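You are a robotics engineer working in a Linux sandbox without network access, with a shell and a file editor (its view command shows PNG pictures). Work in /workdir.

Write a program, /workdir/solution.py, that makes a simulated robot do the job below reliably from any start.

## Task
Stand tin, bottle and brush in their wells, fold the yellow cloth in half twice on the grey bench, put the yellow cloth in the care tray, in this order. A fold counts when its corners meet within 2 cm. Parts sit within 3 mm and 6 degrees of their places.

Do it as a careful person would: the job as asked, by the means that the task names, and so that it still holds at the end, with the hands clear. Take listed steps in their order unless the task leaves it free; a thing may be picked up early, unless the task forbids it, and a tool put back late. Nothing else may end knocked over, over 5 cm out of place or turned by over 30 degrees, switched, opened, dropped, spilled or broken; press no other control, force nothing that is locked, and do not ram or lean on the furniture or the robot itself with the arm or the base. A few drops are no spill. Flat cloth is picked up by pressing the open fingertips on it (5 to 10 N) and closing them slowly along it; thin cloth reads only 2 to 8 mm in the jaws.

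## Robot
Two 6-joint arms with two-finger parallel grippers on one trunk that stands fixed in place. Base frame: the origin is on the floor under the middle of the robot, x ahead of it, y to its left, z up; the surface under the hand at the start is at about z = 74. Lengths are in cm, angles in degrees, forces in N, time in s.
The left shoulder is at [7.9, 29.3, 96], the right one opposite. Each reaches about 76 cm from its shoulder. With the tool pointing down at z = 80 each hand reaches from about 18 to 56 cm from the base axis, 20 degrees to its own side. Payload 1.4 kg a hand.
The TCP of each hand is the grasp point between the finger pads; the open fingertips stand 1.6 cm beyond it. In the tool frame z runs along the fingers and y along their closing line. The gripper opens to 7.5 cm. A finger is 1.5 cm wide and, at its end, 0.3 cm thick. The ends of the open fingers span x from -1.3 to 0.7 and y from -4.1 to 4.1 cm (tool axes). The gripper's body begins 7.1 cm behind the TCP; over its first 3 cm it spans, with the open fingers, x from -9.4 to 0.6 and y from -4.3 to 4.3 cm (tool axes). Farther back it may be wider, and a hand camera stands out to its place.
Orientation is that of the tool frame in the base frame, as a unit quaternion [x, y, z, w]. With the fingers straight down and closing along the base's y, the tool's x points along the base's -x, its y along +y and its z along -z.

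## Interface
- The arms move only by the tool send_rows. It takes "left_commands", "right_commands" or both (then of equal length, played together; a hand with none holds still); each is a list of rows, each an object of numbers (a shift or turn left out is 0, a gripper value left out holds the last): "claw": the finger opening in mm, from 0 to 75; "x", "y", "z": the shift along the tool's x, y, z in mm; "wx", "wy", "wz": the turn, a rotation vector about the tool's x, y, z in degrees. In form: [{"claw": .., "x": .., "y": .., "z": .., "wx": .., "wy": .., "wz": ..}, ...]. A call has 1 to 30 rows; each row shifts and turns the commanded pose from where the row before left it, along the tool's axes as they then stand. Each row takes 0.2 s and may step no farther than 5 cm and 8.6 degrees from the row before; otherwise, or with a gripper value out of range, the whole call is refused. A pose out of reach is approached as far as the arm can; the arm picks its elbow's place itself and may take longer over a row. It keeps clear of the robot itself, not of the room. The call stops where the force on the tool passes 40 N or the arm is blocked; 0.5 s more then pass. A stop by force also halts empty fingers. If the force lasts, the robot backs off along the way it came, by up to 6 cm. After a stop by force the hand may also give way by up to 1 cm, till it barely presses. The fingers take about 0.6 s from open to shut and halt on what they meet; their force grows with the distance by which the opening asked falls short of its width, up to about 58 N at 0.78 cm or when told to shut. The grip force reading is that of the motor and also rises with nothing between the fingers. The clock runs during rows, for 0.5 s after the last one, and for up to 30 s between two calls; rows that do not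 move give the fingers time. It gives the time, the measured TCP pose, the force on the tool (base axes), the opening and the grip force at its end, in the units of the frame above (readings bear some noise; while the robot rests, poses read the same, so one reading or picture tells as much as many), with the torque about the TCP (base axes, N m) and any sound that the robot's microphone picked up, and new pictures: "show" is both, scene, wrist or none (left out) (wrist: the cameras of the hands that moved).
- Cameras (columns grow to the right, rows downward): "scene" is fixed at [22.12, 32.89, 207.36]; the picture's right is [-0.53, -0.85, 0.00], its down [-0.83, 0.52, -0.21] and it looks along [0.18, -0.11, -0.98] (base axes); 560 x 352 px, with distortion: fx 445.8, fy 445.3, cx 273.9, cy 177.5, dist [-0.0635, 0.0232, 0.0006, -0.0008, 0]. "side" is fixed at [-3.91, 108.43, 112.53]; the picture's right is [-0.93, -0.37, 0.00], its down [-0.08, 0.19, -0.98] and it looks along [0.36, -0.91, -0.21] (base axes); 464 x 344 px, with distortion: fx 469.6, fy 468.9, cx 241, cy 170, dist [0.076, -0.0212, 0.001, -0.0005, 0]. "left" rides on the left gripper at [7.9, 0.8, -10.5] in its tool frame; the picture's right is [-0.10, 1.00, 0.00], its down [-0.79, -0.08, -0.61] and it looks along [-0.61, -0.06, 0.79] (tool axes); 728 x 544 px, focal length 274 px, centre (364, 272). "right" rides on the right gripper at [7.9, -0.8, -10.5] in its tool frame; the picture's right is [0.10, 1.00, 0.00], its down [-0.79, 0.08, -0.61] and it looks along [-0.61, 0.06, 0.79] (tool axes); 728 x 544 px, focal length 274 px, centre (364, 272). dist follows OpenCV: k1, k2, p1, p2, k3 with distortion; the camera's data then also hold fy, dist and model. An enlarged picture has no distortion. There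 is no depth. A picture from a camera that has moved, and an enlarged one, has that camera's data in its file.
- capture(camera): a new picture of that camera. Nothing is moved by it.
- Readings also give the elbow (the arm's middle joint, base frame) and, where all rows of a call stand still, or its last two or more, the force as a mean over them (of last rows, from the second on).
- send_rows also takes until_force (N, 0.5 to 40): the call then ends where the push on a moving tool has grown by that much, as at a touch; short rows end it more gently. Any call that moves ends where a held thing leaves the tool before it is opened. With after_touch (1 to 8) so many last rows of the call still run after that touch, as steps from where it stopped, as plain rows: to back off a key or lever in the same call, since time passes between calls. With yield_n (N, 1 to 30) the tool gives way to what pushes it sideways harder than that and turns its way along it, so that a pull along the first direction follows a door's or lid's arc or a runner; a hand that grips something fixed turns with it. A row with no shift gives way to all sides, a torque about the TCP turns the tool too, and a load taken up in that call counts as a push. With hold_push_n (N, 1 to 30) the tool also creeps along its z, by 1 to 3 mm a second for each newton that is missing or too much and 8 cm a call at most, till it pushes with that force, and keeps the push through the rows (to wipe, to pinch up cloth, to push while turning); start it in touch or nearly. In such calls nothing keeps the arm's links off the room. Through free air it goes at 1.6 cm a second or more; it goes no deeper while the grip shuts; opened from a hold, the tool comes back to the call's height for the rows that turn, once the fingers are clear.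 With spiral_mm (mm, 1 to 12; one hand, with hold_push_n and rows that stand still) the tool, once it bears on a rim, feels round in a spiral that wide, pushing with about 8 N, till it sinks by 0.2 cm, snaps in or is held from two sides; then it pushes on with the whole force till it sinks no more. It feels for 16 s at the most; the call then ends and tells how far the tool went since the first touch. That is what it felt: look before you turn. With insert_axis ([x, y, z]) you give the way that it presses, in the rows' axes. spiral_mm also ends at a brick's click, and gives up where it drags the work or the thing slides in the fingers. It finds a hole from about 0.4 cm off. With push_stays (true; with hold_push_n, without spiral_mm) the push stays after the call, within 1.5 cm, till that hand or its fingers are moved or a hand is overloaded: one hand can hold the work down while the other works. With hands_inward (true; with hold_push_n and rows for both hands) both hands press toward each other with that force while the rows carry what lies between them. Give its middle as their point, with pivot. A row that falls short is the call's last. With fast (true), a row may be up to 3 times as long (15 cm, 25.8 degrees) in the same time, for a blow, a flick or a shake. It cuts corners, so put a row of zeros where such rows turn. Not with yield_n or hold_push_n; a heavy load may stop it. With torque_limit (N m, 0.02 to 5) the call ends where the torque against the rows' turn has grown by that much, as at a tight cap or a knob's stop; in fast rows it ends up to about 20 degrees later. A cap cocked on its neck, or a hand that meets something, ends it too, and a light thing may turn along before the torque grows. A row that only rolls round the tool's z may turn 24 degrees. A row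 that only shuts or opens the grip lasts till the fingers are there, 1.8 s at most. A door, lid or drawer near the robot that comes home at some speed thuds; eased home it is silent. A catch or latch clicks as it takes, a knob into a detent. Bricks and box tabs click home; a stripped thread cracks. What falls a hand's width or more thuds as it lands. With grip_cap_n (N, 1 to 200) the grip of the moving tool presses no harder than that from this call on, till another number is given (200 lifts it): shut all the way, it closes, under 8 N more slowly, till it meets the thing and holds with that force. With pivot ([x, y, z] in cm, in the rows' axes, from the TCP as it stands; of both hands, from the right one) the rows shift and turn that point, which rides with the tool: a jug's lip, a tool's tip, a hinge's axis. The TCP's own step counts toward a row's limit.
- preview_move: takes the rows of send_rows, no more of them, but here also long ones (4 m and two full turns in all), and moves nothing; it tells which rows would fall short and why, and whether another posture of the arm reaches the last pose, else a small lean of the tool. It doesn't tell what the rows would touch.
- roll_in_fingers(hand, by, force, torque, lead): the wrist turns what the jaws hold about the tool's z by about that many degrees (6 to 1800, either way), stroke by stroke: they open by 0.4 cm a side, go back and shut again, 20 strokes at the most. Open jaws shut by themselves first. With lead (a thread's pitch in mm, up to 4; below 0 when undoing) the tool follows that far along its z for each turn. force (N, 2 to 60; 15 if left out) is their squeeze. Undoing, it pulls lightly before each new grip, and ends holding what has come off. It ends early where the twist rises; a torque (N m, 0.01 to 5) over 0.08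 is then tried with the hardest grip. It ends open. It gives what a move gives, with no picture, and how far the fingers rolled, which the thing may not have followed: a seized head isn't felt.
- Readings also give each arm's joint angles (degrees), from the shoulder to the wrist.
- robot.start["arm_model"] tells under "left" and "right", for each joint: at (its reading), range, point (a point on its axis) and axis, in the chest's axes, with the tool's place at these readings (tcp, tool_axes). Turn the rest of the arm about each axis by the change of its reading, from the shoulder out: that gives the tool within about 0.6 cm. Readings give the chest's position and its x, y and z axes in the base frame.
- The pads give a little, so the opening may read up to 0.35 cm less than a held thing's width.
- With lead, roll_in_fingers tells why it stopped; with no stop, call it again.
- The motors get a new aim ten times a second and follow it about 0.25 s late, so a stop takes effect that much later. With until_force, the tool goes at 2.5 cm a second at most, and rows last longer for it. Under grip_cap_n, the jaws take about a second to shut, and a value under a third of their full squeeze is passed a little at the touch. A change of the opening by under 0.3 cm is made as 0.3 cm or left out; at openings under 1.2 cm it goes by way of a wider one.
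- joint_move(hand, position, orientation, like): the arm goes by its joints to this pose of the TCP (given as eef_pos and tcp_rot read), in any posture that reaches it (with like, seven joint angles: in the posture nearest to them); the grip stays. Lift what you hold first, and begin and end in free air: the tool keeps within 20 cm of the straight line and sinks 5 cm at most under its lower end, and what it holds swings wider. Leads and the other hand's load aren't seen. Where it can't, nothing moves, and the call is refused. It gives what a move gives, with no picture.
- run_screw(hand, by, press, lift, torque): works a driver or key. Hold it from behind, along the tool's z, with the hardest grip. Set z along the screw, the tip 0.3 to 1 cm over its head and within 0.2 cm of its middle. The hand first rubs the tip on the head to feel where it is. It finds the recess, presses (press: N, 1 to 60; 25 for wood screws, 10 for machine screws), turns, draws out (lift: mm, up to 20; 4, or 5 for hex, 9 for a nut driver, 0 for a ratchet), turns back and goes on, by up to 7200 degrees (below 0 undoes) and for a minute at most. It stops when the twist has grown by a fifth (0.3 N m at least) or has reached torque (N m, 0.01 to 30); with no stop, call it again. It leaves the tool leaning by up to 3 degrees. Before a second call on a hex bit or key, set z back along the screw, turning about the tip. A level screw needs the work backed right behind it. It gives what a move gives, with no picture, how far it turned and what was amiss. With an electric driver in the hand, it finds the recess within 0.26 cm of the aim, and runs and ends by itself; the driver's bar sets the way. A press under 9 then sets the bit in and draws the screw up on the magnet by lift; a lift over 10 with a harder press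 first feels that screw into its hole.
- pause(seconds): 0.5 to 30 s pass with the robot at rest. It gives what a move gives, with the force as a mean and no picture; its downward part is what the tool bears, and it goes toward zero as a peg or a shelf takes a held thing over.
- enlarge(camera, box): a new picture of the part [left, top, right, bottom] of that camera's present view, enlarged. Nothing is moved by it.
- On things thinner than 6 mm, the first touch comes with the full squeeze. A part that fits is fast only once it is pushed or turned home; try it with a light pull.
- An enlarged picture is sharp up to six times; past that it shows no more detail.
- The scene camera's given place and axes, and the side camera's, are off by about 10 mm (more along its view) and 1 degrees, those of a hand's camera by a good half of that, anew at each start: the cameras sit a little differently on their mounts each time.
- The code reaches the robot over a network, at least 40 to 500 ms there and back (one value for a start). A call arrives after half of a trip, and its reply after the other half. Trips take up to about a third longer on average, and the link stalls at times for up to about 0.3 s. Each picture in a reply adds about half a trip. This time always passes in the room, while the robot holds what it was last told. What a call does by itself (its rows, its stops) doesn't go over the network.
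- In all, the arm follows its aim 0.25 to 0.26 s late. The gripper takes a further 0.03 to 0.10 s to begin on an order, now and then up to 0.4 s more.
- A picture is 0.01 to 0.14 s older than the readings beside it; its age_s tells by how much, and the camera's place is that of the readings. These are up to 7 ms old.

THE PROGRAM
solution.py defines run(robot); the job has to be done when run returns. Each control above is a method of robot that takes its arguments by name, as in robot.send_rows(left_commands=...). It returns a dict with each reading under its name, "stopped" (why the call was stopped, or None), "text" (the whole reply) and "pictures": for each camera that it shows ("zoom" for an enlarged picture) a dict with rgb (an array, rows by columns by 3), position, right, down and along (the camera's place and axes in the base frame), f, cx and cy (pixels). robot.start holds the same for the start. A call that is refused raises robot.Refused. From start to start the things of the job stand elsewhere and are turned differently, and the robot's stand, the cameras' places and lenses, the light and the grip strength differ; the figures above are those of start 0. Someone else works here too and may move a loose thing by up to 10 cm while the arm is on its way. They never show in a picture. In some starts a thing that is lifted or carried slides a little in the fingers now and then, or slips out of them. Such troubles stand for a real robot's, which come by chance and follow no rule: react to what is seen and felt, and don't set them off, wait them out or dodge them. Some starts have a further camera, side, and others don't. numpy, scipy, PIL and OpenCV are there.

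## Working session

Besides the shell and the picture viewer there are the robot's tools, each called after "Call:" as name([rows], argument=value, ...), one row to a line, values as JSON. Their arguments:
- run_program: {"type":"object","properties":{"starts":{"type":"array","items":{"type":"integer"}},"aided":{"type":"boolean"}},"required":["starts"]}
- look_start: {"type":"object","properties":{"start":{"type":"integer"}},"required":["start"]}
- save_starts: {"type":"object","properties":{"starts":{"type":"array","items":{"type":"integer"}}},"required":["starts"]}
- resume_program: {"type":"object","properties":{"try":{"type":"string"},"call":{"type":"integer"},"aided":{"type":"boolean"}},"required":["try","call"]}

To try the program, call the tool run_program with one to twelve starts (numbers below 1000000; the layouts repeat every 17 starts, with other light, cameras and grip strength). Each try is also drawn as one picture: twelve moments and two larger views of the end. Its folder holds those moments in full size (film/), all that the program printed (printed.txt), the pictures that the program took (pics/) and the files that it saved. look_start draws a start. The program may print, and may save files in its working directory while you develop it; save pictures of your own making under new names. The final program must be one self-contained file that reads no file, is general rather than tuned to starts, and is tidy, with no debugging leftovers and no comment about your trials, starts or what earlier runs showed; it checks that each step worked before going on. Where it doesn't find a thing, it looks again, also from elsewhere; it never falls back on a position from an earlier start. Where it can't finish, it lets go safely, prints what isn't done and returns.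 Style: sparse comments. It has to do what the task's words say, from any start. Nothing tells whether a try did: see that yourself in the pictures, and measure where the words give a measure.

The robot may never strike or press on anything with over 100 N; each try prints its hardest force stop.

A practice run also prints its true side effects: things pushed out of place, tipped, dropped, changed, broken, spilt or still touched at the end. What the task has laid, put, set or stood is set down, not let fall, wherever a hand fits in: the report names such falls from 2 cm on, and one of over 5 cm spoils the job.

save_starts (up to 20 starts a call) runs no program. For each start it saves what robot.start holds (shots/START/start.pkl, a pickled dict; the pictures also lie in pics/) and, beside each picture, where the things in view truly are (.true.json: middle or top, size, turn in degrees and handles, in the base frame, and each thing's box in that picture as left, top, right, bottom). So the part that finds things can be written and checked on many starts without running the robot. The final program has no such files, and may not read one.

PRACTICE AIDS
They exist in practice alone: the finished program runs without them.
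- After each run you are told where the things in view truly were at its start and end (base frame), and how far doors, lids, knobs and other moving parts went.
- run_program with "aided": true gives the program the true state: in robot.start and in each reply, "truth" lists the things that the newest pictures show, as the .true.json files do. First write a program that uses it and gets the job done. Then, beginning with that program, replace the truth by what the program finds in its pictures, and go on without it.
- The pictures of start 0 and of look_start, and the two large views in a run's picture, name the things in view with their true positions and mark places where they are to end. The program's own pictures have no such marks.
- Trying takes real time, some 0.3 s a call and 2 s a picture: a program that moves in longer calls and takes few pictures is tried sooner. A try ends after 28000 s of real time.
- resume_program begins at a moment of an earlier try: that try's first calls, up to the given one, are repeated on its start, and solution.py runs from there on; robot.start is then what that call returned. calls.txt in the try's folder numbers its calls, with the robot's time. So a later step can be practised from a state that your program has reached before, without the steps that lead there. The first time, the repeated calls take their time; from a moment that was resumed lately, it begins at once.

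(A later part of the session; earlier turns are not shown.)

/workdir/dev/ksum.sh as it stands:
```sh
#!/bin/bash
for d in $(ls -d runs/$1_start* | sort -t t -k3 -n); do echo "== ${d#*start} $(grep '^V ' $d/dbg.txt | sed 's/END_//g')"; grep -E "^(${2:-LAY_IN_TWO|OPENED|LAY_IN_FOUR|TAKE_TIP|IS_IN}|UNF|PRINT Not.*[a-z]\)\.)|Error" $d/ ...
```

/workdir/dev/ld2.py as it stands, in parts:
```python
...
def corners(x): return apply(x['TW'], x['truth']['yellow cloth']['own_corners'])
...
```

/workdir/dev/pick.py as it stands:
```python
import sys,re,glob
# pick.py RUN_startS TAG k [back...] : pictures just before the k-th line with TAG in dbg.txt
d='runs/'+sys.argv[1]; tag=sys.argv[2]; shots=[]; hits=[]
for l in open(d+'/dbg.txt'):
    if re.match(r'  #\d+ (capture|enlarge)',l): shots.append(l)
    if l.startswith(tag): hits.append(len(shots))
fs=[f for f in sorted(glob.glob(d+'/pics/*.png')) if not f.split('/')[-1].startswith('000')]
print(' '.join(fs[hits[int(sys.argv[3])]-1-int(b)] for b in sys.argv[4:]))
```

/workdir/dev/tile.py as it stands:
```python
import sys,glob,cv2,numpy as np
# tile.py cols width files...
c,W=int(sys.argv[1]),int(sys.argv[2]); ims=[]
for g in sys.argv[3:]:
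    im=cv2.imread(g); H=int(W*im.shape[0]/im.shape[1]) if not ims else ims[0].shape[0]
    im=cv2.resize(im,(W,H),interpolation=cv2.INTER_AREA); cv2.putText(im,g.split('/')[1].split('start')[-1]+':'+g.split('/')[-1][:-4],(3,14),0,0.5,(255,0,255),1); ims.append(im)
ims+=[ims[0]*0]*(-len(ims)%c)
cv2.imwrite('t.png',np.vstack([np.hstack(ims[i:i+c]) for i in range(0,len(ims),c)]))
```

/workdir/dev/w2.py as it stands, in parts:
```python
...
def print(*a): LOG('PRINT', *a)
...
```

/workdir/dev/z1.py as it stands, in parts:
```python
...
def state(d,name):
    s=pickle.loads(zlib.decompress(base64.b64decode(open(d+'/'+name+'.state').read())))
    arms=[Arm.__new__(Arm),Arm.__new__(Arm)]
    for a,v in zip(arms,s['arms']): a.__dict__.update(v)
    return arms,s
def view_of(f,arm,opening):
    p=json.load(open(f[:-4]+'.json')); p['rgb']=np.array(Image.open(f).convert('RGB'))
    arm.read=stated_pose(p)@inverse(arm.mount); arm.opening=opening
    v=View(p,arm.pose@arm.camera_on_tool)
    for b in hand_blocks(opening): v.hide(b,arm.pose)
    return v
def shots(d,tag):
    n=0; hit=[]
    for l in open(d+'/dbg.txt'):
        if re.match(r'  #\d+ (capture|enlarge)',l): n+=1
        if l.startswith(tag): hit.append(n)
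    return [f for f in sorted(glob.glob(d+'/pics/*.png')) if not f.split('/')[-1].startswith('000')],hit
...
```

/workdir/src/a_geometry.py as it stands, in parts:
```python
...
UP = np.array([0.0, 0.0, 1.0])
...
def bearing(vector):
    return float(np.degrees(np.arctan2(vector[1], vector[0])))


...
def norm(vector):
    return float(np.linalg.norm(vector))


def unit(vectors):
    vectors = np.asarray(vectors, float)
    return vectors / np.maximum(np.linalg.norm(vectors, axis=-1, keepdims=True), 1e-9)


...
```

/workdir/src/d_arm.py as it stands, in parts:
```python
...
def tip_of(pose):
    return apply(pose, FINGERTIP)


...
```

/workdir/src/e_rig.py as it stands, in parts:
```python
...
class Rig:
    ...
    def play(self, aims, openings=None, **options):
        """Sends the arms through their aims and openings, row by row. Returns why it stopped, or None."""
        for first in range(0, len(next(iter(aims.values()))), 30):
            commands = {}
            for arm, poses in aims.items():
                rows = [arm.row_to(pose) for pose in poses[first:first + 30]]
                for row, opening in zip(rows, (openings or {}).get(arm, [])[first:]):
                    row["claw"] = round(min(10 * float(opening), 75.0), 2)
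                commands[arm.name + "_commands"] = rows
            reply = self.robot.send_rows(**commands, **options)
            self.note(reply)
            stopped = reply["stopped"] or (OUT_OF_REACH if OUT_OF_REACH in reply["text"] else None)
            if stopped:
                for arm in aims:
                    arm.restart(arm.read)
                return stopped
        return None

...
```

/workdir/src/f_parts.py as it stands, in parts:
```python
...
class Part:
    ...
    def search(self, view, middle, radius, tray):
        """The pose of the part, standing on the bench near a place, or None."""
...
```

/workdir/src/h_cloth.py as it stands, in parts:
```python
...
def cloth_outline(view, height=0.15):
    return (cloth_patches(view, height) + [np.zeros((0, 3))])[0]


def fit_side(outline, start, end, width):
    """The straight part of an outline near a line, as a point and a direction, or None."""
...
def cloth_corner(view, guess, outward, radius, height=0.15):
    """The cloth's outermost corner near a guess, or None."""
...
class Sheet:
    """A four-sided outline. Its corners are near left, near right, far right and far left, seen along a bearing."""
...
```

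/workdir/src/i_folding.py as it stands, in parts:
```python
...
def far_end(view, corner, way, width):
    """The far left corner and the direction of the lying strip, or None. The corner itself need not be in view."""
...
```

View /workdir/t.png

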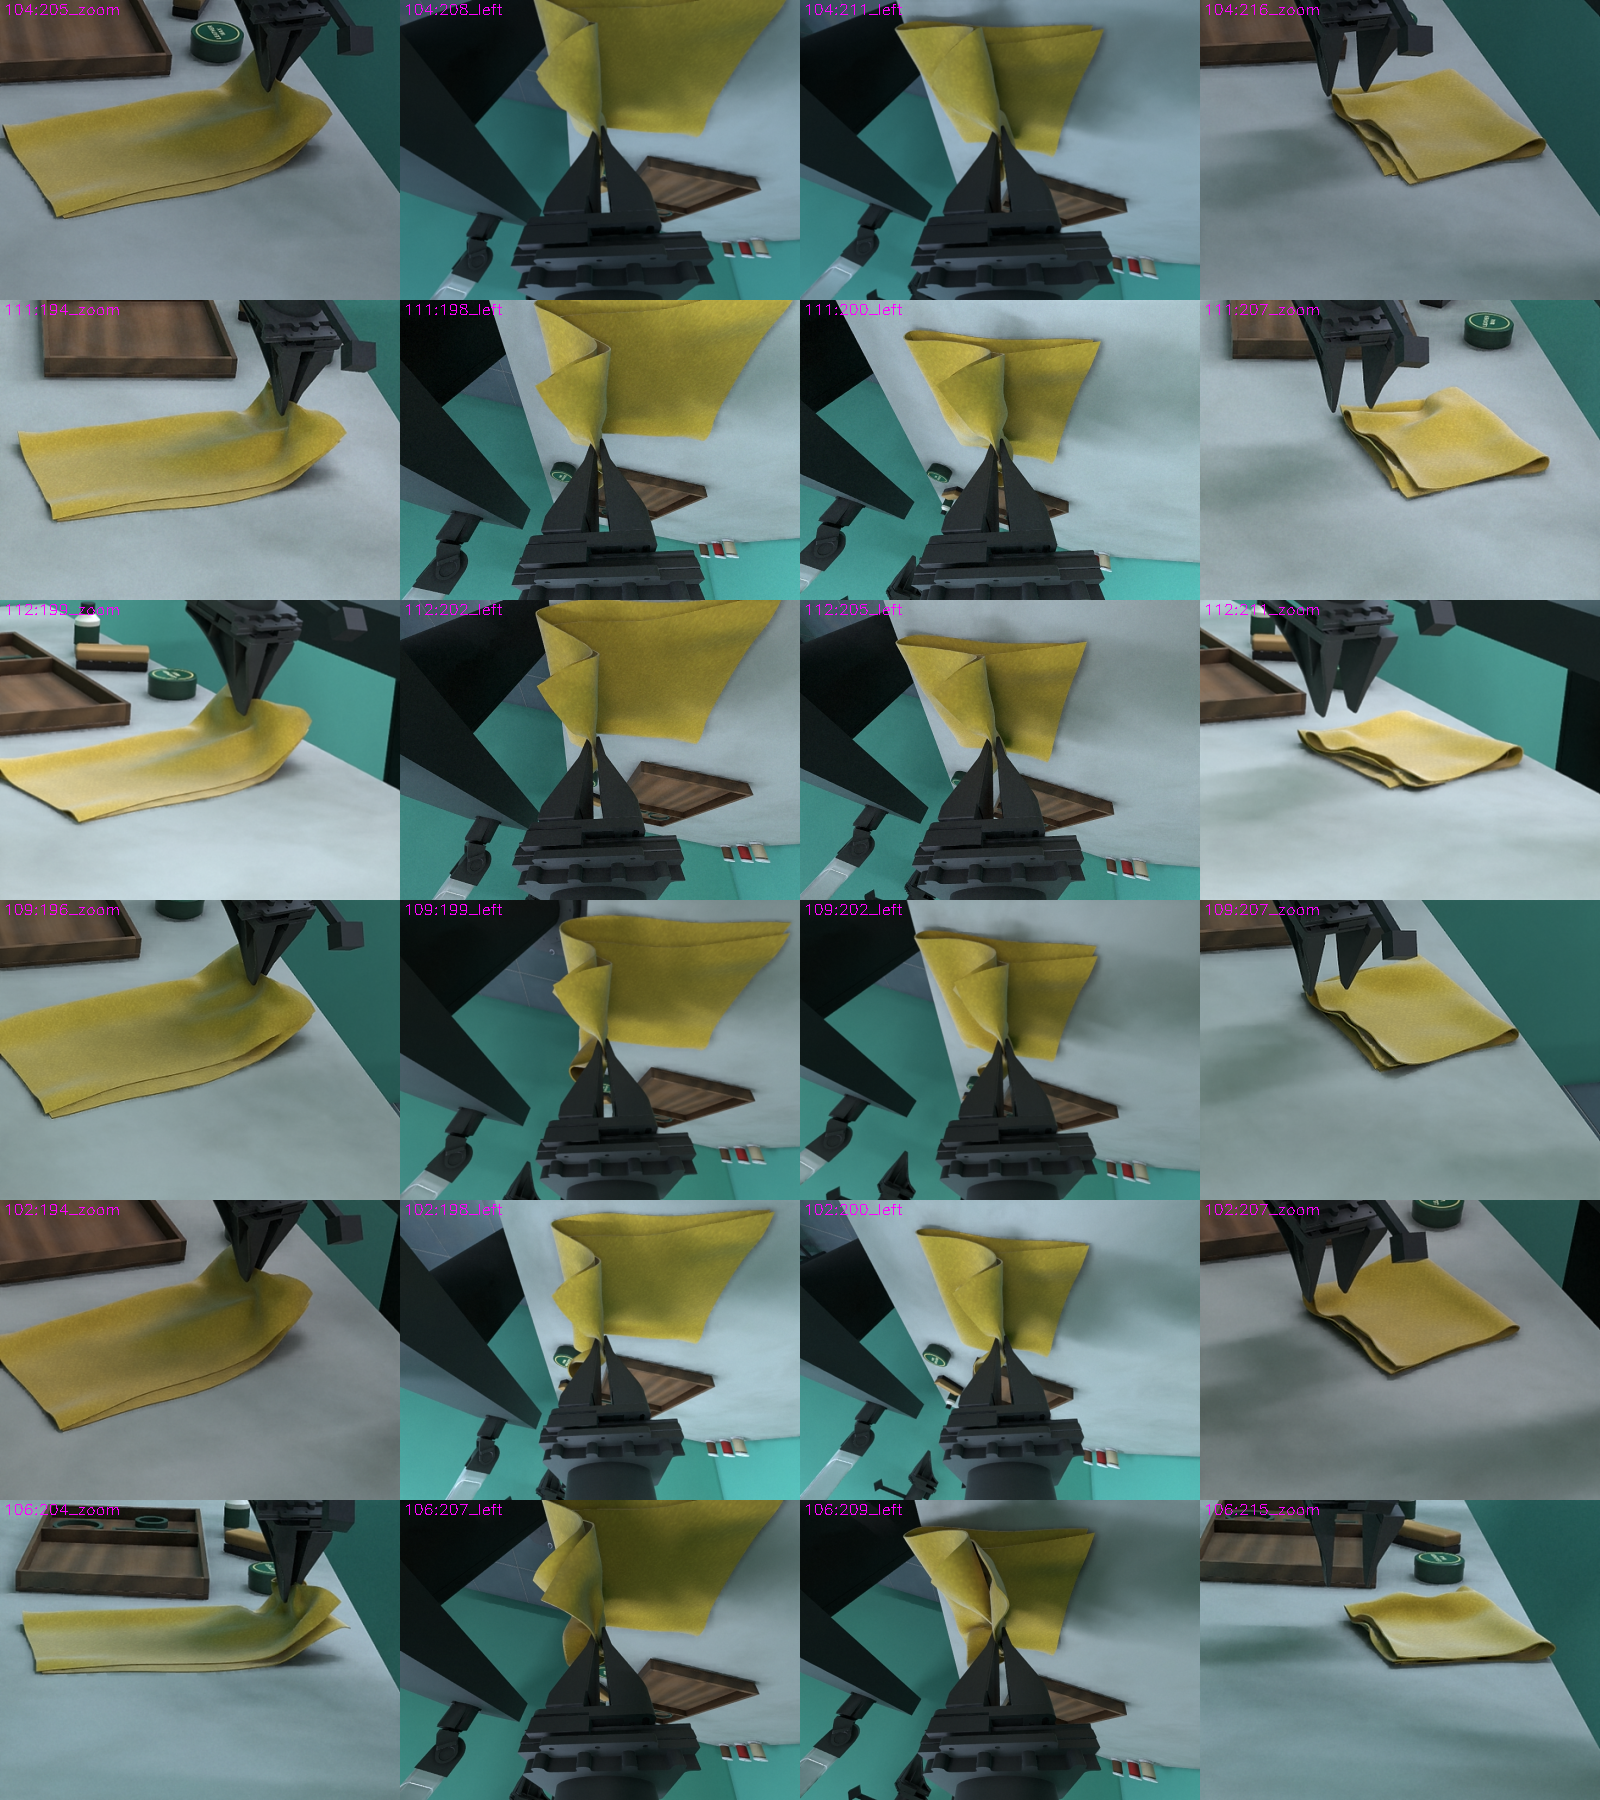

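```bash
cd /workdir; python3 - <<'EOF'
import re,glob,sys
sys.path.insert(0,'dev')
from z1 import *
for d in sorted(glob.glob('runs/076_start*')):
    t=0; out=[]
    for l in open(d+'/dbg.txt'):
        m=re.search(r'real=([\d.]+)',l)
        if m: t+=float(m.group(1))
        if re.match(r'(TAKE_CORNERS|LAY_IN_TWO|TURN_STRIP|TAKE_END|FOLD_OVER|FOLD_AGAIN|TURN_STACK|TAKE_TIP|IS_IN)',l): out.append('%s %d'%(l.split()[0][-6:],t))
    print(d[-3:],*out)
EOF
for s in 104 112 111 109 110 113 102 103 105 106 107 108; do echo == $s; awk '/^TAKE_END/{f=1} /^FOLD_OVER/{f=0} f' runs/076_start$s/dbg.txt | grep send_rows | tail -n +2 | sed -E "s/real=[0-9.]+//; s/\{'left_commands': ([0-9]+)\}/n=\1/; s/ T=\[[^]]*\]//; s/send_rows//" | cut -c1-110; done
```

```text
102 ORNERS 291 IN_TWO 464 _STRIP 628 KE_END 711 D_OVER 864 _AGAIN 920 _STACK 1053 KE_TIP 1189 KE_TIP 1343 N_TRAY 1448
103 ORNERS 167 IN_TWO 311 _STRIP 453 KE_END 534 D_OVER 636 _AGAIN 704 _STACK 821 KE_TIP 937 N_TRAY 1026
104 ORNERS 319 IN_TWO 494 _STRIP 651 KE_END 753 D_OVER 869 _AGAIN 938 _STACK 1081 KE_TIP 1220 N_TRAY 1350
105 ORNERS 299 IN_TWO 459 _STRIP 627 KE_END 726 D_OVER 846 _AGAIN 932 _STACK 1101 KE_TIP 1263 N_TRAY 1352
106 ORNERS 277 IN_TWO 424 _STRIP 569 KE_END 656 D_OVER 788 _AGAIN 866 _STACK 1001 KE_TIP 1128 N_TRAY 1227
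107 ORNERS 276 IN_TWO 437 _STRIP 604 KE_END 698 D_OVER 829 _AGAIN 887 _STACK 1071 KE_TIP 1239 N_TRAY 1341
108 ORNERS 270 IN_TWO 435 _STRIP 600 KE_END 690 D_OVER 826 _AGAIN 881 _STACK 1032 KE_TIP 1221 KE_TIP 1357 N_TRAY 1447
109 ORNERS 257 IN_TWO 402 _STRIP 537 KE_END 627 D_OVER 735 _AGAIN 797 _STACK 919 KE_TIP 1043 N_TRAY 1167
110 ORNERS 169 IN_TWO 321 _STRIP 455 KE_END 538 D_OVER 649 _AGAIN 729 _STACK 850 KE_TIP 965 N_TRAY 1051
111 ORNERS 268 IN_TWO 458 _STRIP 597 KE_END 677 D_OVER 777 _AGAIN 838 _STACK 970 KE_TIP 1087 N_TRAY 1177
112 ORNERS 244 IN_TWO 399 _STRIP 544 KE_END 618 D_OVER 718 _AGAIN 772 _STACK 869 KE_TIP 983 N_TRAY 1054
113 ORNERS 289 IN_TWO 454 _STRIP 622 KE_END 721 D_OVER 851 _AGAIN 926 _STACK 1121 KE_TIP 1282 N_TRAY 1397
== 104
  #172  t=319.2  n=9 l p=[32.91, 11.24, 83.24] F=[-2.7, 1.5, 0.6] w=0.29 g=54 
  #174  t=323.1  n=10 l p=[38.52, 14.41, 81.08] F=[-3.5, 0.3, -0.5] w=0.29 g=54 
  #176  t=326.7  n=9 l p=[42.04, 14.23, 77.59] F=[-4.7, 0.6, 1.3] w=0.29 g=54 
  #177  t=328.6  n=3 l p=[41.99, 14.27, 77.62] F=[-4.7, 0.0, 1.0] w=1.79 g=0 
  #178  t=331.3  n=8 l p=[42.69, 14.51, 77.41] F=[3.4, -0.9, -1.4] w=3.48 g=0 
  #179  t=335.7  n=17 l p=[46.78, 15.1, 81.27] F=[0.5, -0.7, -1.7] w=3.48 g=0 
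== 112
  #170  t=228.0  n=9 l p=[33.62, 10.33, 83.08] F=[-4.3, 2.3, 0.6] w=0.58 g=10 
  #172  t=231.0  n=11 l p=[39.57, 13.83, 80.91] F=[-4.4, 0.3, 0.6] w=0.54 g=10 
  #174  t=233.5  n=9 l p=[42.78, 14.18, 77.57] F=[-4.2, 0.3, 0.8] w=0.54 g=10 
  #175  t=234.7  n=3 l p=[42.83, 14.25, 77.45] F=[-4.9, 0.9, 1.4] w=0.54 g=10 
  #176  t=236.1  n=3 l p=[42.91, 14.34, 77.45] F=[-2.5, 1.0, 0.6] w=1.77 g=0 
  #177  t=238.2  n=8 l p=[43.76, 14.59, 77.71] F=[4.2, -0.8, -1.7] w=3.47 g=0 
  #178  t=242.3  n=17 l p=[47.47, 15.42, 81.58] F=[-0.7, -0.4, -1.8] w=3.47 g=0 
== 111
  #166  t=229.2  n=9 l p=[33.93, 4.95, 83.17] F=[-2.9, 2.2, -0.1] w=0.42 g=56 
  #168  t=232.3  n=11 l p=[39.46, 8.87, 81.14] F=[-3.9, 0.6, -0.9] w=0.42 g=56 
  #170  t=234.9  n=9 l p=[42.83, 9.26, 77.71] F=[-5.3, 1.7, 1.1] w=0.42 g=56 
  #171  t=236.1  n=3 l p=[42.96, 9.31, 77.6] F=[-4.4, 1.6, 0.7] w=0.42 g=56 
  #172  t=238.0  n=3 l p=[43.03, 9.23, 77.64] F=[1.3, 0.8, -0.4] w=1.82 g=0 
  #173  t=240.2  n=8 l p=[43.67, 9.86, 77.34] F=[3.1, -0.1, -0.8] w=3.51 g=0 
  #174  t=244.3  n=17 l p=[47.43, 10.59, 81.17] F=[-0.1, -0.3, -2.0] w=3.51 g=0 
== 109
  #167  t=226.3  n=9 l p=[36.38, 8.25, 83.1] F=[-3.8, 0.8, -0.1] w=0.42 g=50 
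  #169  t=229.2  n=11 l p=[43.58, 10.22, 81.27] F=[-3.9, 1.7, -0.8] w=0.42 g=50 
  #171  t=231.8  n=9 l p=[46.82, 10.8, 77.86] F=[-6.2, 2.4, 1.1] w=0.42 g=50 
  #172  t=233.0  n=3 l p=[46.8, 10.83, 77.85] F=[-2.5, 0.6, 0.4] w=1.83 g=0 
  #173  t=235.2  n=8 l p=[46.65, 11.77, 76.32] F=[0.3, 0.2, -0.8] w=3.53 g=0 
  #174  t=239.2  n=17 l p=[51.28, 11.87, 80.64] F=[-0.9, -0.6, -1.2] w=3.53 g=0 
== 110
  #147  t=192.3  n=9 l p=[37.61, 7.12, 83.05] F=[-3.2, 1.1, 0.1] w=0.40 g=58 
  #149  t=195.3  n=11 l p=[44.58, 9.26, 80.95] F=[-4.4, 0.8, 0.8] w=0.39 g=58 
  #151  t=197.8  n=9 l p=[47.55, 10.82, 77.48] F=[-5.1, 1.0, 0.7] w=0.39 g=58 
  #152  t=199.9  n=3 l p=[47.59, 10.73, 77.52] F=[2.7, -0.1, -0.4] w=1.80 g=0 
  #153  t=202.1  n=8 l p=[48.1, 11.22, 77.04] F=[4.6, -1.3, -2.2] w=3.50 g=0 
  #154  t=206.1  n=17 l p=[51.94, 12.04, 80.92] F=[0.7, -0.6, -1.3] w=3.50 g=0 
== 113
  #170  t=305.6  n=9 l p=[36.8, 5.9, 83.38] F=[-3.8, 1.0, 0.6] w=0.39 g=59 
  #172  t=309.5  n=11 l p=[42.75, 9.82, 81.45] F=[-4.1, 1.0, -0.4] w=0.39 g=59 
  #174  t=313.1  n=9 l p=[46.16, 10.86, 78.01] F=[-5.2, 1.1, 0.1] w=0.39 g=59 
  #175  t=314.6  n=3 l p=[46.12, 10.87, 77.76] F=[-0.9, 0.2, 0.8] w=0.39 g=59 
  #176  t=316.6  n=3 l p=[46.1, 10.88, 77.63] F=[-2.2, -0.7, 2.0] w=1.79 g=0 
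  #177  t=319.3  n=8 l p=[46.67, 11.22, 77.23] F=[3.7, -2.1, -1.8] w=3.48 g=0 
  #178  t=323.7  n=17 l p=[50.5, 12.33, 80.99] F=[-0.9, -1.1, -2.0] w=3.48 g=0 
== 102
  #162  t=289.3  n=9 l p=[34.5, 17.21, 83.02] F=[-4.3, 1.1, -0.6] w=0.56 g=10 
  #164  t=293.2  n=11 l p=[41.09, 19.55, 81.25] F=[-3.8, 0.4, 1.0] w=0.53 g=9 
  #166  t=296.8  n=9 l p=[43.97, 20.43, 77.84] F=[-5.0, 0.0, 0.3] w=0.53 g=10 
  #167  t=298.3  n=3 l p=[44.07, 20.49, 77.78] F=[-4.5, -0.2, 1.4] w=0.56 g=10 
  #168  t=309.5  n=3 l p=[44.16, 20.61, 77.67] F=[-2.9, -0.3, 1.0] w=1.86 g=0 
  #169  t=312.1  n=8 l p=[44.59, 20.94, 76.98] F=[3.2, -0.9, 0.0] w=3.56 g=0 
  #170  t=316.5  n=17 l p=[48.61, 21.69, 80.85] F=[0.9, -0.7, -0.6] w=3.56 g=0 
== 103
  #148  t=192.7  n=9 l p=[37.04, 4.45, 83.29] F=[-3.3, 1.9, 0.4] w=0.38 g=51 
  #150  t=195.6  n=11 l p=[42.95, 8.21, 81.09] F=[-3.1, 2.0, 0.4] w=0.38 g=51 
  #152  t=198.0  n=9 l p=[45.92, 9.6, 77.65] F=[-3.5, 0.9, 0.2] w=0.38 g=50 
  #153  t=199.2  n=3 l p=[46.06, 9.66, 77.49] F=[-5.9, 2.2, 0.9] w=0.38 g=51 
  #154  t=200.7  n=3 l p=[46.06, 9.77, 77.51] F=[-2.9, 0.8, 1.1] w=1.79 g=0 
  #155  t=202.9  n=8 l p=[46.6, 10.2, 77.1] F=[3.5, -1.1, -1.8] w=3.49 g=0 
  #156  t=206.9  n=17 l p=[50.43, 11.41, 81.05] F=[0.4, 1.0, -2.1] w=3.49 g=0 
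== 105
  #167  t=284.2  n=9 l p=[36.7, 5.45, 83.0] F=[-3.8, 0.7, 0.2] w=0.40 g=52 
  #169  t=287.7  n=10 l p=[42.44, 9.21, 80.88] F=[-5.0, 2.1, 0.7] w=0.40 g=53 
  #171  t=291.1  n=9 l p=[45.95, 9.51, 77.39] F=[-4.4, 2.4, 1.4] w=0.40 g=52 
  #172  t=292.6  n=3 l p=[45.91, 9.48, 77.41] F=[-3.4, 0.4, 0.5] w=1.84 g=0 
  #173  t=295.1  n=8 l p=[46.53, 9.86, 76.98] F=[3.8, -1.5, -0.8] w=3.56 g=0 
  #174  t=299.4  n=17 l p=[50.35, 10.85, 80.68] F=[-0.7, -0.6, -1.9] w=3.56 g=0 
== 106
  #174  t=263.1  n=9 l p=[36.62, 7.62, 83.44] F=[-3.4, 1.5, 0.4] w=0.44 g=52 
  #176  t=266.4  n=11 l p=[42.29, 10.98, 81.59] F=[-4.3, 1.0, 0.4] w=0.44 g=52 
  #178  t=269.4  n=9 l p=[45.81, 10.8, 78.05] F=[-5.0, 1.5, 0.4] w=0.44 g=51 
  #179  t=275.7  n=3 l p=[45.84, 10.83, 78.04] F=[-1.6, 0.4, 1.2] w=1.84 g=0 
  #180  t=278.1  n=8 l p=[46.54, 11.57, 77.14] F=[3.3, -1.3, -1.8] w=3.54 g=0 
  #181  t=282.3  n=17 l p=[50.4, 11.97, 80.85] F=[0.0, -0.8, -2.1] w=3.54 g=0 
== 107
  #169  t=272.6  n=9 l p=[36.74, 4.29, 83.02] F=[-3.4, 1.5, -0.2] w=0.51 g=11 
  #171  t=276.1  n=11 l p=[42.73, 7.63, 80.92] F=[-4.3, 1.9, 1.0] w=0.51 g=11 
  #173  t=279.3  n=9 l p=[45.81, 8.69, 77.58] F=[-5.1, 1.9, 0.5] w=0.51 g=10 
  #174  t=280.7  n=3 l p=[46.04, 8.84, 77.23] F=[-4.4, 1.1, 0.4] w=0.51 g=11 
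  #175  t=282.8  n=3 l p=[46.02, 8.79, 77.28] F=[0.7, -1.1, 0.3] w=1.81 g=0 
  #176  t=285.2  n=8 l p=[46.53, 9.16, 77.03] F=[3.9, -1.2, -1.2] w=3.51 g=0 
  #177  t=289.6  n=17 l p=[50.31, 10.59, 80.76] F=[-0.6, -0.5, -1.9] w=3.51 g=0 
== 108
  #171  t=259.9  n=9 l p=[33.35, 15.97, 83.24] F=[-2.4, 0.8, -0.2] w=0.40 g=60 
  #173  t=263.3  n=11 l p=[40.12, 18.9, 81.05] F=[-3.0, 1.3, 0.4] w=0.40 g=60 
  #175  t=266.2  n=9 l p=[43.76, 19.04, 77.59] F=[-3.6, 0.1, 1.3] w=0.40 g=59 
  #176  t=268.0  n=3 l p=[43.76, 18.94, 77.64] F=[1.0, -0.7, -0.6] w=1.78 g=0 
  #177  t=270.4  n=8 l p=[44.31, 19.49, 77.72] F=[3.4, -0.1, -1.0] w=3.46 g=0 
  #178  t=274.5  n=17 l p=[48.36, 20.08, 81.37] F=[-0.5, -0.4, -3.1] w=3.46 g=0 
```

```bash
cd /workdir; for r in $(seq 54 75); do r=$(printf %03d $r); d=$(ls -d runs/${r}_start* | head -1); echo "### $r $(ls -d runs/${r}_* | wc -l) $(grep -h '^V ' runs/${r}_*/dbg.txt 2>/dev/null | head -2 | tr '\n' ' ')"; done; cat dev/k3.py | head -70; cat dev/r5.py | head -60
```

```text
### 054 1 
### 055 12 V END_INSET=3.0 END_DEPTH=3.6 WIPE=0.9 THICK=0.5 PINCH=tip V END_INSET=4.5 END_DEPTH=3.6 WIPE=0.9 THICK=0.3 PINCH=tip 
### 056 12 V DIR=-1 INSET=3 V DIR=-1 INSET=3 
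### 057 1 
### 058 12 V END_INSET=6.0 PAT_RIDGES=0 END_YAW=20 V END_INSET=7.2 PAT_RIDGES=0 END_YAW=20 
### 059 12 V END_INSET=4.5 TWISTS=(50,) END_ROLL=25 END_HEM=1.0 V END_INSET=5.7 TWISTS=(50,) END_ROLL=25 END_HEM=1.0 
### 060 1 
### 061 12 V CARRY=tip PAT_RIDGES=0 BRUSH=steep V CARRY=tow PAT_RIDGES=1 BRUSH=steep 
### 062 1 
### 063 1 
### 064 12 V ASIDE=0.0 ARC=5 END_DEPTH=2.6 STACK_TURN=-90 V ASIDE=0.8 ARC=5 END_DEPTH=2.6 STACK_TURN=-90 
### 065 1 
### 066 1 
### 067 12 V METHOD=direct ASIDE=0.4 FIRST_TURN=0 END_DEPTH=3.7 V METHOD=hang ASIDE=0.0 FIRST_TURN=0 END_DEPTH=3.7 
### 068 12 V FINISH=wipe WIPE=1.1 END_DEPTH=3.7 V FINISH=pat WIPE=1.0 END_DEPTH=3.7 
### 069 12 V STROKES=(1.5,) IRON=4 TIP_DEPTH=4.5 V STROKES=(6.0, 1.5) IRON=4 TIP_DEPTH=4.5 
### 070 12 V END_INSET=5.4 STROKES=(0, 2.5) V END_INSET=7.5 STROKES=(0, 2.5) 
### 071 12 
### 072 11 
### 073 12 
### 074 12 
### 075 12 
def VARY(k):
    i = [0, 1, 2, 3, 4, 5, 6, 7, 9, 12, 14, 16].index(k)
    return dict(END_INSET=(5.4, 7.5, 9.7)[i % 3], STROKES=((0, 2.5), (2.5,))[i // 3 % 2])
@guarded
def run(robot):
    rig, extra = load_state(robot); RIG.append(rig); rig.second = 1; LOG('START', layers(TC()))
    middle, place, length, width = extra['args']
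    st = fold_turned(rig, middle, place + [2, 0, 0], length, width); save_state(rig, 'four', stack=st.__dict__)
    lay_in_tray(rig, st, on_bench([46, 5.8])); is_in_tray(rig)
```

```bash
cd /workdir; for r in 068 070 071 072; do echo "#### $r"; dev/ksum.sh $r "TAKE_END|FOLD_OVER|LAY_IN_FOUR|FOLD_AGAIN|SMOOTH|OPENED|FOLD_TURNED" | sed 's/ max/ m/' | cut -c1-100 ; done 2>/dev/null | head -170; awk '/^def fold_over/,/^def smooth_hem/' runs/068_start0/solution.py | tail -45
```

```text
#### 068
== 0 V FINISH=wipe WIPE=1.1 DEPTH=3.7
OPENED LT 0.1 0.3 0.1 RT 0.4 -0.7 1.5 RB -1.8 -1.3 2.1 m 3.2
SMOOTHED LT 0.1 0.3 0.1 RT 0.6 -0.6 0.8 RB -0.8 -0.7 1.6 m 2.0
FOLD_OVER LT 0.1 0.3 0.1 RT 0.6 -0.6 0.8 RB -0.8 -0.7 1.6 m 2.0
FOLD_AGAIN None LT 0.1 0.3 0.1 RT 0.6 -0.6 0.8 RB -0.8 -0.7 1.6 m 2.0 18 14.8 15.4
PRINT Not done put the cloth in the tray the cloth does not lie within the tray.
== 1 V FINISH=pat WIPE=1.0 DEPTH=3.7
OPENED LT -0.5 1.1 0.0 RT -1.0 1.5 1.3 RB -2.5 0.6 2.2 m 3.4
SMOOTHED LT -0.4 1.1 0.1 RT -0.7 1.1 1.1 RB -2.2 1.3 1.2 m 2.8
FOLD_OVER LT -0.4 1.1 0.1 RT -0.7 1.1 1.1 RB -2.2 1.3 1.2 m 2.8
FOLD_AGAIN None LT -0.3 1.2 0.2 RT -0.7 1.2 1.1 RB -2.2 1.5 1.2 m 2.9 12 15.3 14.6
== 2 V FINISH=wipe WIPE=0.5 DEPTH=3.7
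OPENED LT 0.3 0.3 0.2 RT -3.6 -3.5 2.6 RB -3.2 -4.8 2.5 m 6.7
FOLD_OVER LT 0.2 0.4 0.2 RT -1.9 -3.3 0.7 RB -1.4 -4.7 0.4 m 5.4
FOLD_AGAIN None LT 0.2 0.4 0.2 RT -1.9 -3.3 0.7 RB -1.4 -4.7 0.4 m 5.4 29 15.4 15.7
PRINT Not done put the cloth in the tray the cloth does not lie within the tray.
== 3 V FINISH=wipe WIPE=1.1 DEPTH=4.4
OPENED LT 0.1 0.5 0.1 RT -0.5 -0.6 2.8 RB -2.7 -0.9 1.8 m 3.6
SMOOTHED LT 0.3 0.5 0.1 RT 1.2 -0.6 0.7 RB -1.3 -1.7 2.1 m 3.4
FOLD_OVER LT 0.3 0.5 0.1 RT 1.2 -0.6 0.7 RB -1.3 -1.7 2.1 m 3.4
FOLD_AGAIN None LT 0.5 0.2 0.1 RT 1.5 -4.7 0.0 RB -0.2 -5.7 1.4 m 6.1 -17 17.1 15.8
== 4 V FINISH=pat WIPE=1.0 DEPTH=4.4
OPENED LT 0.1 0.4 0.1 RT -0.9 -0.0 2.0 RB -2.0 -0.5 2.3 m 3.2
SMOOTHED LT -0.0 0.5 0.2 RT -0.3 0.2 1.4 RB -0.7 -0.2 1.6 m 1.8
FOLD_OVER LT -0.0 0.5 0.2 RT -0.3 0.2 1.4 RB -0.7 -0.2 1.6 m 1.8
FOLD_AGAIN None LT -0.0 0.5 0.2 RT -0.3 0.3 1.4 RB -0.8 -0.1 1.6 m 1.8 19 14.7 14.7
== 5 V FINISH=wipe WIPE=0.5 DEPTH=4.4
OPENED LT -1.2 1.9 0.0 RT -2.8 -5.7 3.4 RB -5.7 -4.4 2.6 m 8.5
SMOOTHED LT -1.3 1.7 0.0 RT -1.0 -3.8 0.4 RB -3.8 -3.9 1.3 m 6.3
FOLD_OVER LT -1.3 1.7 0.0 RT -1.0 -3.8 0.4 RB -3.8 -3.9 1.3 m 6.3
FOLD_AGAIN None LT -1.3 1.7 0.0 RT -1.0 -3.8 0.4 RB -3.8 -3.9 1.3 m 6.3 25 16.0 16.6
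== 6 V FINISH=wipe WIPE=1.1 DEPTH=3.7
OPENED LT 0.2 0.1 0.2 RT -0.9 -0.8 2.4 RB -2.3 -0.7 2.3 m 3.4
SMOOTHED LT 0.2 0.4 0.2 RT 0.2 0.2 0.6 RB -0.6 0.0 1.5 m 1.6
FOLD_OVER LT 0.2 0.4 0.2 RT 0.2 0.2 0.6 RB -0.6 0.0 1.5 m 1.6
FOLD_AGAIN None LT 0.2 0.3 0.2 RT 0.3 0.1 0.6 RB -0.7 0.0 1.6 m 1.7 17 14.8 14.5
== 7 V FINISH=pat WIPE=1.0 DEPTH=3.7
OPENED LT 0.2 0.2 0.2 RT -0.2 0.7 1.5 RB -1.9 -0.0 2.3 m 3.0
SMOOTHED LT 0.2 0.1 0.2 RT -0.0 0.6 1.1 RB -0.7 0.2 1.5 m 1.7
FOLD_OVER LT 0.2 0.1 0.2 RT -0.0 0.6 1.1 RB -0.7 0.2 1.5 m 1.7
FOLD_AGAIN None LT 0.2 0.1 0.2 RT -0.0 0.6 1.1 RB -0.7 0.2 1.5 m 1.7 18 15.0 14.5
== 9 V FINISH=wipe WIPE=0.5 DEPTH=3.7
OPENED LT 0.9 0.4 0.1 RT 0.3 0.9 2.3 RB -3.2 0.8 1.0 m 4.2
FOLD_OVER LT 1.0 0.2 0.1 RT 0.9 1.8 0.0 RB -2.0 1.7 0.6 m 3.4
FOLD_AGAIN None LT 1.0 0.2 0.1 RT 0.9 1.8 0.0 RB -2.0 1.7 0.6 m 3.4 11 15.6 15.8
== 12 V FINISH=wipe WIPE=1.1 DEPTH=4.4
OPENED LT -0.3 1.4 0.0 RT -4.5 -2.0 3.7 RB -6.6 -2.2 1.9 m 7.5
SMOOTHED LT -0.5 1.4 0.0 RT -2.3 -1.2 1.0 RB -3.8 -2.3 1.5 m 5.2
FOLD_OVER LT -0.5 1.4 0.0 RT -2.3 -1.2 1.0 RB -3.8 -2.3 1.5 m 5.2
FOLD_AGAIN None LT -0.5 1.4 0.0 RT -2.3 -1.2 1.0 RB -3.8 -2.3 1.5 m 5.2 27 14.2 16.0
== 14 V FINISH=pat WIPE=1.0 DEPTH=4.4
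OPENED LT 0.8 0.5 0.1 RT -0.7 0.8 2.2 RB -3.1 -0.1 2.0 m 4.4
SMOOTHED LT 0.9 0.6 0.2 RT 0.5 0.5 0.4 RB -0.6 -0.2 1.5 m 2.1
FOLD_OVER LT 0.9 0.6 0.2 RT 0.5 0.5 0.4 RB -0.6 -0.2 1.5 m 2.1
FOLD_AGAIN None LT 0.9 0.6 0.2 RT 0.5 0.5 0.4 RB -0.6 -0.2 1.5 m 2.1 18 14.7 14.8
== 16 V FINISH=wipe WIPE=0.5 DEPTH=4.4
OPENED LT 0.1 0.6 0.1 RT -0.9 0.6 2.1 RB -1.6 -0.4 2.0 m 2.7
SMOOTHED LT 0.2 0.5 0.1 RT 0.6 -1.2 1.8 RB -0.8 -2.0 2.0 m 3.3
FOLD_OVER LT 0.2 0.5 0.1 RT 0.6 -1.2 1.8 RB -0.8 -2.0 2.0 m 3.3
FOLD_AGAIN None LT 0.2 0.5 0.1 RT 0.6 -1.2 1.8 RB -0.8 -2.0 2.0 m 3.3 3 14.9 13.5
#### 070
== 17 V INSET=5.4 STROKES=(0, 2.5)
SMOOTHED LT 0.0 0.4 0.2 RT 1.7 0.4 0.6 RB 1.4 0.4 0.8 m 1.8
SMOOTHED LT -0.1 0.4 0.2 RT 1.6 0.5 0.6 RB 1.4 0.5 0.8 m 1.8
FOLD_AGAIN None LT -0.1 0.4 0.2 RT 1.6 0.5 0.6 RB 1.4 0.5 0.8 m 1.8 21 14.7 15.6
== 18 V INSET=7.5 STROKES=(0, 2.5)
SMOOTHED LT -0.1 0.6 0.1 RT 2.1 0.3 0.7 RB 1.0 0.5 0.9 m 2.3
SMOOTHED LT -0.1 0.5 0.2 RT 2.1 0.4 0.5 RB 1.0 0.5 0.8 m 2.2
FOLD_AGAIN None LT -0.1 0.5 0.2 RT 2.1 0.4 0.5 RB 1.0 0.5 0.8 m 2.2 20 14.9 15.4
== 19 V INSET=9.7 STROKES=(0, 2.5)
PRINT Not done fold the cloth a second time put the cloth in the tray the cloth was not seen lying a
== 20 V INSET=5.4 STROKES=(2.5,)
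SMOOTHED LT -0.1 0.4 0.2 RT 1.3 0.9 0.9 RB 0.6 0.7 1.0 m 1.8
FOLD_AGAIN None LT -0.1 0.4 0.2 RT 1.3 0.9 0.9 RB 0.6 0.7 1.0 m 1.8 23 14.9 15.1
== 21 V INSET=7.5 STROKES=(2.5,)
SMOOTHED LT 0.5 0.2 0.1 RT 1.0 1.1 0.5 RB 0.6 0.8 0.6 m 1.6
FOLD_AGAIN None LT 0.5 0.2 0.1 RT 1.0 1.1 0.5 RB 0.6 0.8 0.6 m 1.6 24 14.8 15.1
== 22 V INSET=9.7 STROKES=(2.5,)
PRINT Not done fold the cloth a second time put the cloth in the tray the cloth could not be folded 
== 23 V INSET=5.4 STROKES=(0, 2.5)
SMOOTHED LT 0.1 -0.1 0.1 RT 0.7 -0.6 0.7 RB -0.4 -0.7 1.2 m 1.4
SMOOTHED LT 0.1 -0.1 0.1 RT 0.7 -0.5 0.7 RB -0.5 -0.7 0.9 m 1.2
FOLD_AGAIN None LT 0.1 -0.1 0.1 RT 0.7 -0.5 0.7 RB -0.5 -0.7 0.9 m 1.2 19 14.8 14.8
== 24 V INSET=7.5 STROKES=(0, 2.5)
SMOOTHED LT 0.1 -0.2 0.1 RT 0.6 0.5 0.7 RB 0.1 0.6 0.9 m 1.1
SMOOTHED LT 0.1 -0.2 0.2 RT 0.7 0.5 0.5 RB 0.1 0.6 0.7 m 1.0
FOLD_AGAIN None LT 0.1 -0.2 0.2 RT 0.7 0.5 0.5 RB 0.1 0.6 0.7 m 1.0 25 15.2 15.0
== 26 V INSET=9.7 STROKES=(0, 2.5)
PRINT Not done fold the cloth a second time put the cloth in the tray the cloth could not be folded 
== 29 V INSET=5.4 STROKES=(2.5,)
SMOOTHED LT 0.1 0.7 0.2 RT 1.3 1.8 0.5 RB 0.1 1.1 0.8 m 2.3
FOLD_AGAIN None LT 0.1 0.7 0.2 RT 1.3 1.8 0.5 RB 0.1 1.1 0.8 m 2.3 26 15.0 15.7
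== 31 V INSET=7.5 STROKES=(2.5,)
SMOOTHED LT -0.7 0.9 0.1 RT 1.3 1.1 0.6 RB 0.4 1.0 1.1 m 2.1
FOLD_AGAIN None LT -0.7 0.9 0.1 RT 1.3 1.1 0.6 RB 0.4 1.0 1.1 m 2.1 21 14.9 15.2
== 33 V INSET=9.7 STROKES=(2.5,)
PRINT Not done fold the cloth a second time put the cloth in the tray the cloth could not be folded 
#### 071
== 0 
UNFINISHED crash Traceback most recent call last
== 1 
UNFINISHED crash Traceback most recent call last
== 2 
UNFINISHED crash Traceback most recent call last
== 3 
UNFINISHED crash Traceback most recent call last
== 4 
UNFINISHED crash Traceback most recent call last
== 5 
UNFINISHED crash Traceback most recent call last
== 6 
UNFINISHED crash Traceback most recent call last
== 9 
UNFINISHED crash Traceback most recent call last
== 12 
== 13 
UNFINISHED crash Traceback most recent call last
== 14 
UNFINISHED crash Traceback most recent call last
== 16 
UNFINISHED crash Traceback most recent call last
#### 072
== 0 
== 1 
UNFINISHED the fallen brush cannot be righted
== 2 
UNFINISHED the fallen tin cannot be righted
== 3 
== 4 
== 5 
== 6 
== 9 
== 13 
== 14 
== 16 
def fold_over(rig, poses, strip, crease):
    """Draws the strip back by its held end till its middle is this far ahead, and lays that end on the other."""
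    way, across, hem = strip.far, -strip.right, END_DEPTH + END_HEM
    span = norm((tip_of(poses[rig.left]) - tip_of(poses[rig.right]))[:2])
    corner = strip.corners[3] - max(strip.middle[0] - crease, 0) / way[0] * way

    def follow(path, **options):
        rig.move({arm: [carried(arm, turn(share * END_ROLL * across) @ poses[arm][:3, :3],
                                corner - (CORNER_INSET + (arm is rig.right) * span) * across - short * way + height * UP)
                        for short, height, share in path] for arm in rig.arms}, **options)

    follow([(strip.width - END_DEPTH - 5, 6.5, 0), (17, 7.5, 0.3)], step=1.2, rest=0)
    for stop, radius in (((12, 7.5, 0.7), 6), ((hem + 3.5, 5.5, 1), 3)):
        follow([stop], step=1.0)
        note("STOP")
        seen = cloth_corner(rig.look(rig.left), corner, unit(across + way), radius)
        corner = corner if seen is None else seen
    follow([(hem + 1.2, END_LOW + 1.0, 1), (hem, END_LOW, 1)], step=1.0)
    rig.settle(rig.arms, 0.15, 1.0, 2)
    note("LAID")
    rig.grip(rig.arms, [1.3, 1.8, 1.8])
    follow([(hem - 1.3, END_LOW, 0)], step=1.0, opening=3.5, rest=4)
    note("OPENED")
    if FINISH == "pat":
        follow([(0.5, WIPE, 0), (-0.5, WIPE, 0)] + [(-0.6, -0.3, 0)] * 3 + [(-0.6, 4, 0)], step=0.7)
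    else:
        follow([(0.5, WIPE, 0), (-2.0, WIPE, 0), (-3, 4, 0)], step=0.7)
    note("WIPED")
    smooth_hem(rig, {arm: carried(arm, poses[arm][:3, :3], corner - inset * across - 4.5 * way + 0.4 * UP)
                     for arm, inset in zip(rig.arms, (2.0, strip.length - 1.3))}, way)
    return corner - 7.5 * (way + across)


def smooth_hem(rig, poses, way):
```

```bash
cd /workdir; cat > dev/z4.py <<'EOF'
from z1 import *
rows=[]
for run in sys.argv[1:]:
  for d in sorted(glob.glob('runs/%s_start*'%run)):
    try: (L,R),s=state(d,'strip')
    except Exception: continue
    fs,hit=shots(d,'TAKE_END'); h=hit[-1]
    _,ts=shots(d,'TURN_STRIP')
    sh=Sheet(cloth_outline(view_of(fs[ts[0]],L,0.0),0.4),12)
    place=s['extra']['place']; way=sh.far
    tipx=(sh.corners[0]+7.2*sh.right+2*way)[0]
    corner=sh.corners[3]-(max(tipx-max(place[0]-10.5,21),0)/way[0]+1)*way
    for f in fs[h:h+2]:
        v=view_of(f,L,0.4); r=far_end(v,corner,way,sh.width/2+1.3)
        if r: corner,way=r
    across=np.cross(UP,way)
    o=cloth_outline(v,0.5)-corner; a,l=o@way,o@across
    m=(l>-3.5)
    k=(-a+0.6*l)[m].argmax() if m.any() else None
    side=fit_side(cloth_outline(v),corner-12*way,corner-1*way,2.5)
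    ro=cloth_outline(v); rr=cloth_corner(v,corner-16*across,unit(way-across),4)
    rs=None if rr is None else fit_side(ro,rr-7*way,rr-0.7*way,2.0)
    crease=None if k is None else fit_side(cloth_outline(v,0.6),corner+a[m][k]*way-1*across,corner+a[m][k]*way-12*across,2.5)
    tip=tip_of(L.pose)-corner
    line=[x for x in open(d+'/dbg.txt') if x.startswith('FOLD_OVER')][-1]
    n=np.array([float(x) for x in re.findall(r'-?\d+\.\d',line)][:9]).reshape(3,3)
    T=(n[1]+n[2])/2-n[0]/2
    print(run,d[-3:],'Lleft %.1f'%norm(sh.corners[3]-sh.corners[0]),'crease end',None if k is None else np.array([a[m][k],l[m][k]]),'tip',np.array([tip@way,tip@across]),
      'left side %s'%(None if side is None else round(bearing(side[1])-bearing(way))),'right side %s'%(None if rs is None else round(bearing(rs[1])-bearing(way))),'crease %s'%(None if crease is None else round(bearing(crease[1])+90-bearing(way))),'T-B',T[:2])
EOF
python3 dev/z4.py 076 075
```

```text
076 102 Lleft 30.0 crease end [-15.4   0.8] tip [-6.1 -6.9] left side -2 right side -4 crease 0 T-B [0.2 0.4]
076 103 Lleft 29.3 crease end [-15.9   0.5] tip [-6.4 -6.9] left side -7 right side -17 crease 6 T-B [1.  0.3]
076 104 Lleft 30.1 crease end [-16.8   0.1] tip [-6.4 -5.8] left side 1 right side -1 crease 11 T-B [-1.6  1.8]
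076 105 Lleft 29.6 crease end [-16.1   0.7] tip [-6.4 -5.9] left side -4 right side -2 crease 0 T-B [0.8 0.6]
076 106 Lleft 29.7 crease end [-16.9   0.5] tip [-6.6 -5.7] left side -2 right side 2 crease 8 T-B [0.6 0.8]
076 107 Lleft 29.4 crease end [-15.6   0.9] tip [-6.4 -6.6] left side -5 right side -3 crease -3 T-B [0.7 0.9]
076 108 Lleft 29.7 crease end [-15.5   0.4] tip [-6.5 -6.1] left side -3 right side -2 crease 4 T-B [0.8 0.5]
076 109 Lleft 29.5 crease end [-15.5   0.3] tip [-6.2 -6.8] left side -1 right side 5 crease 5 T-B [-0.8  1.1]
076 110 Lleft 29.3 crease end [-15.2   0.1] tip [-6.2 -7.3] left side -2 right side -14 crease 2 T-B [-0.7  1.2]
076 111 Lleft 29.9 crease end [-15.8   0.4] tip [-6.5 -6.2] left side -2 right side -2 crease 2 T-B [-1.1  1.7]
076 112 Lleft 29.8 crease end [-16.7   0.3] tip [-6.3 -6.4] left side -3 right side -7 crease 9 T-B [-1.9  1.6]
076 113 Lleft 29.5 crease end [-15.8   0.2] tip [-6.5 -6.6] left side -3 right side -16 crease 4 T-B [-0.5  1.4]
075 102 Lleft 29.7 crease end [-15.3   0.2] tip [-6.4 -7.2] left side -2 right side -16 crease 1 T-B [0.  0.4]
075 103 Lleft 29.1 crease end [-16.8  -0.5] tip [-8.8 -7.5] left side 4 right side -13 crease 1 T-B [0.2 1.9]
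075 104 Lleft 30.0 crease end [-16.2  -1. ] tip [-7.3 -8.8] left side None right side 2 crease 1 T-B [-0.1 -0.6]
075 105 Lleft 30.4 crease end [-15.3  -0.8] tip [-7.3 -9.4] left side -2 right side 3 crease -5 T-B [ 0.8 -1.9]
075 106 Lleft 29.9 crease end [-14.3  -1.8] tip [ -7.1 -11.3] left side None right side -3 crease -8 T-B [ 1.6 -6. ]
075 107 Lleft 29.7 crease end [-14.6   0. ] tip [-7.2 -9.3] left side -4 right side -2 crease -8 T-B [ 1.3 -2.9]
075 108 Lleft 29.5 crease end [-16.2   0.8] tip [-7.8 -7.3] left side -3 right side 0 crease 1 T-B [ 0.2 -0.6]
075 109 Lleft 29.4 crease end [-16.1   1.4] tip [-7.  -6.4] left side -7 right side 0 crease 4 T-B [0.6 0.3]
075 110 Lleft 29.6 crease end [-16.    0.8] tip [-8.2 -7.3] left side -8 right side -16 crease -3 T-B [-0.4  0.4]
075 111 Lleft 29.8 crease end [-14.7   0.4] tip [-7.3 -8.8] left side None right side -2 crease -8 T-B [ 0.8 -1.7]
075 112 Lleft 29.7 crease end [-15.1  -0.3] tip [-6.6 -7.1] left side 4 right side -14 crease 0 T-B [ 1.1 -0.3]
075 113 Lleft 30.1 crease end [-15.4  -0.5] tip [-7.3 -9. ] left side None right side 0 crease -2 T-B [ 0.4 -1.6]
```

```bash
cd /workdir; grep -h "^STRIP_BEARING\|END_HEM =" runs/070_start17/solution.py; for s in 103 110 113 102; do echo == $s; awk '/^TAKE_CORNERS/{f=1} /^LAY_IN_TWO/{print; f=0} f' runs/076_start$s/dbg.txt | grep -v "^  #"; done;  F=""; for s in 103 110 113 102; do F="$F $(python3 dev/pick.py 076_start$s LAY_IN_TWO 0 4 2 0)"; done; python3 dev/tile.py 3 600 $F
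```

```text
== 103
TAKE_CORNERS (True, 0.26, 0.26)
CLOTH_CORNER [(3, [0.1, -0.4], [0.1])]
CLOTH_CORNER [(2, [0.1, 0.2], [0.1])]
CLOTH_CORNER [(3, [0.1, -0.4], [0.1])]
CLOTH_CORNER [(2, [0.1, 0.2], [0.1])]
LAY_IN_TWO (True, ('L', [-0.4, -0.3, 0.2], 'R', [0.4, 0.6, 0.2]))
== 110
TAKE_CORNERS (True, 0.28, 0.27)
CLOTH_CORNER [(3, [0.5, -0.3], [0.1])]
CLOTH_CORNER [(2, [0.1, 0.4], [0.1])]
CLOTH_CORNER [(3, [0.6, -0.3], [0.1])]
CLOTH_CORNER [(2, [0.0, 0.4], [0.1])]
LAY_IN_TWO (True, ('L', [-1.0, -0.4, 0.0], 'R', [0.2, 0.4, 0.2]))
== 113
TAKE_CORNERS (True, 0.29, 0.29)
CLOTH_CORNER [(3, [0.1, -0.3], [0.1])]
CLOTH_CORNER [(2, [0.2, -0.0], [0.1])]
CLOTH_CORNER [(3, [0.2, -0.2], [0.1])]
CLOTH_CORNER [(2, [0.1, 0.1], [0.1])]
LAY_IN_TWO (True, ('L', [-0.3, -0.2, 0.4], 'R', [0.2, 0.4, 0.2]))
== 102
TAKE_CORNERS (True, 0.25, 0.25)
CLOTH_CORNER [(3, [0.3, 0.3], [0.1])]
CLOTH_CORNER [(2, [-0.1, 0.8], [0.1])]
CLOTH_CORNER [(3, [0.2, 0.3], [0.1])]
CLOTH_CORNER [(2, [-0.1, 0.6], [0.1])]
LAY_IN_TWO (True, ('L', [0.1, -0.1, 0.2], 'R', [0.3, 0.7, 0.3]))
```

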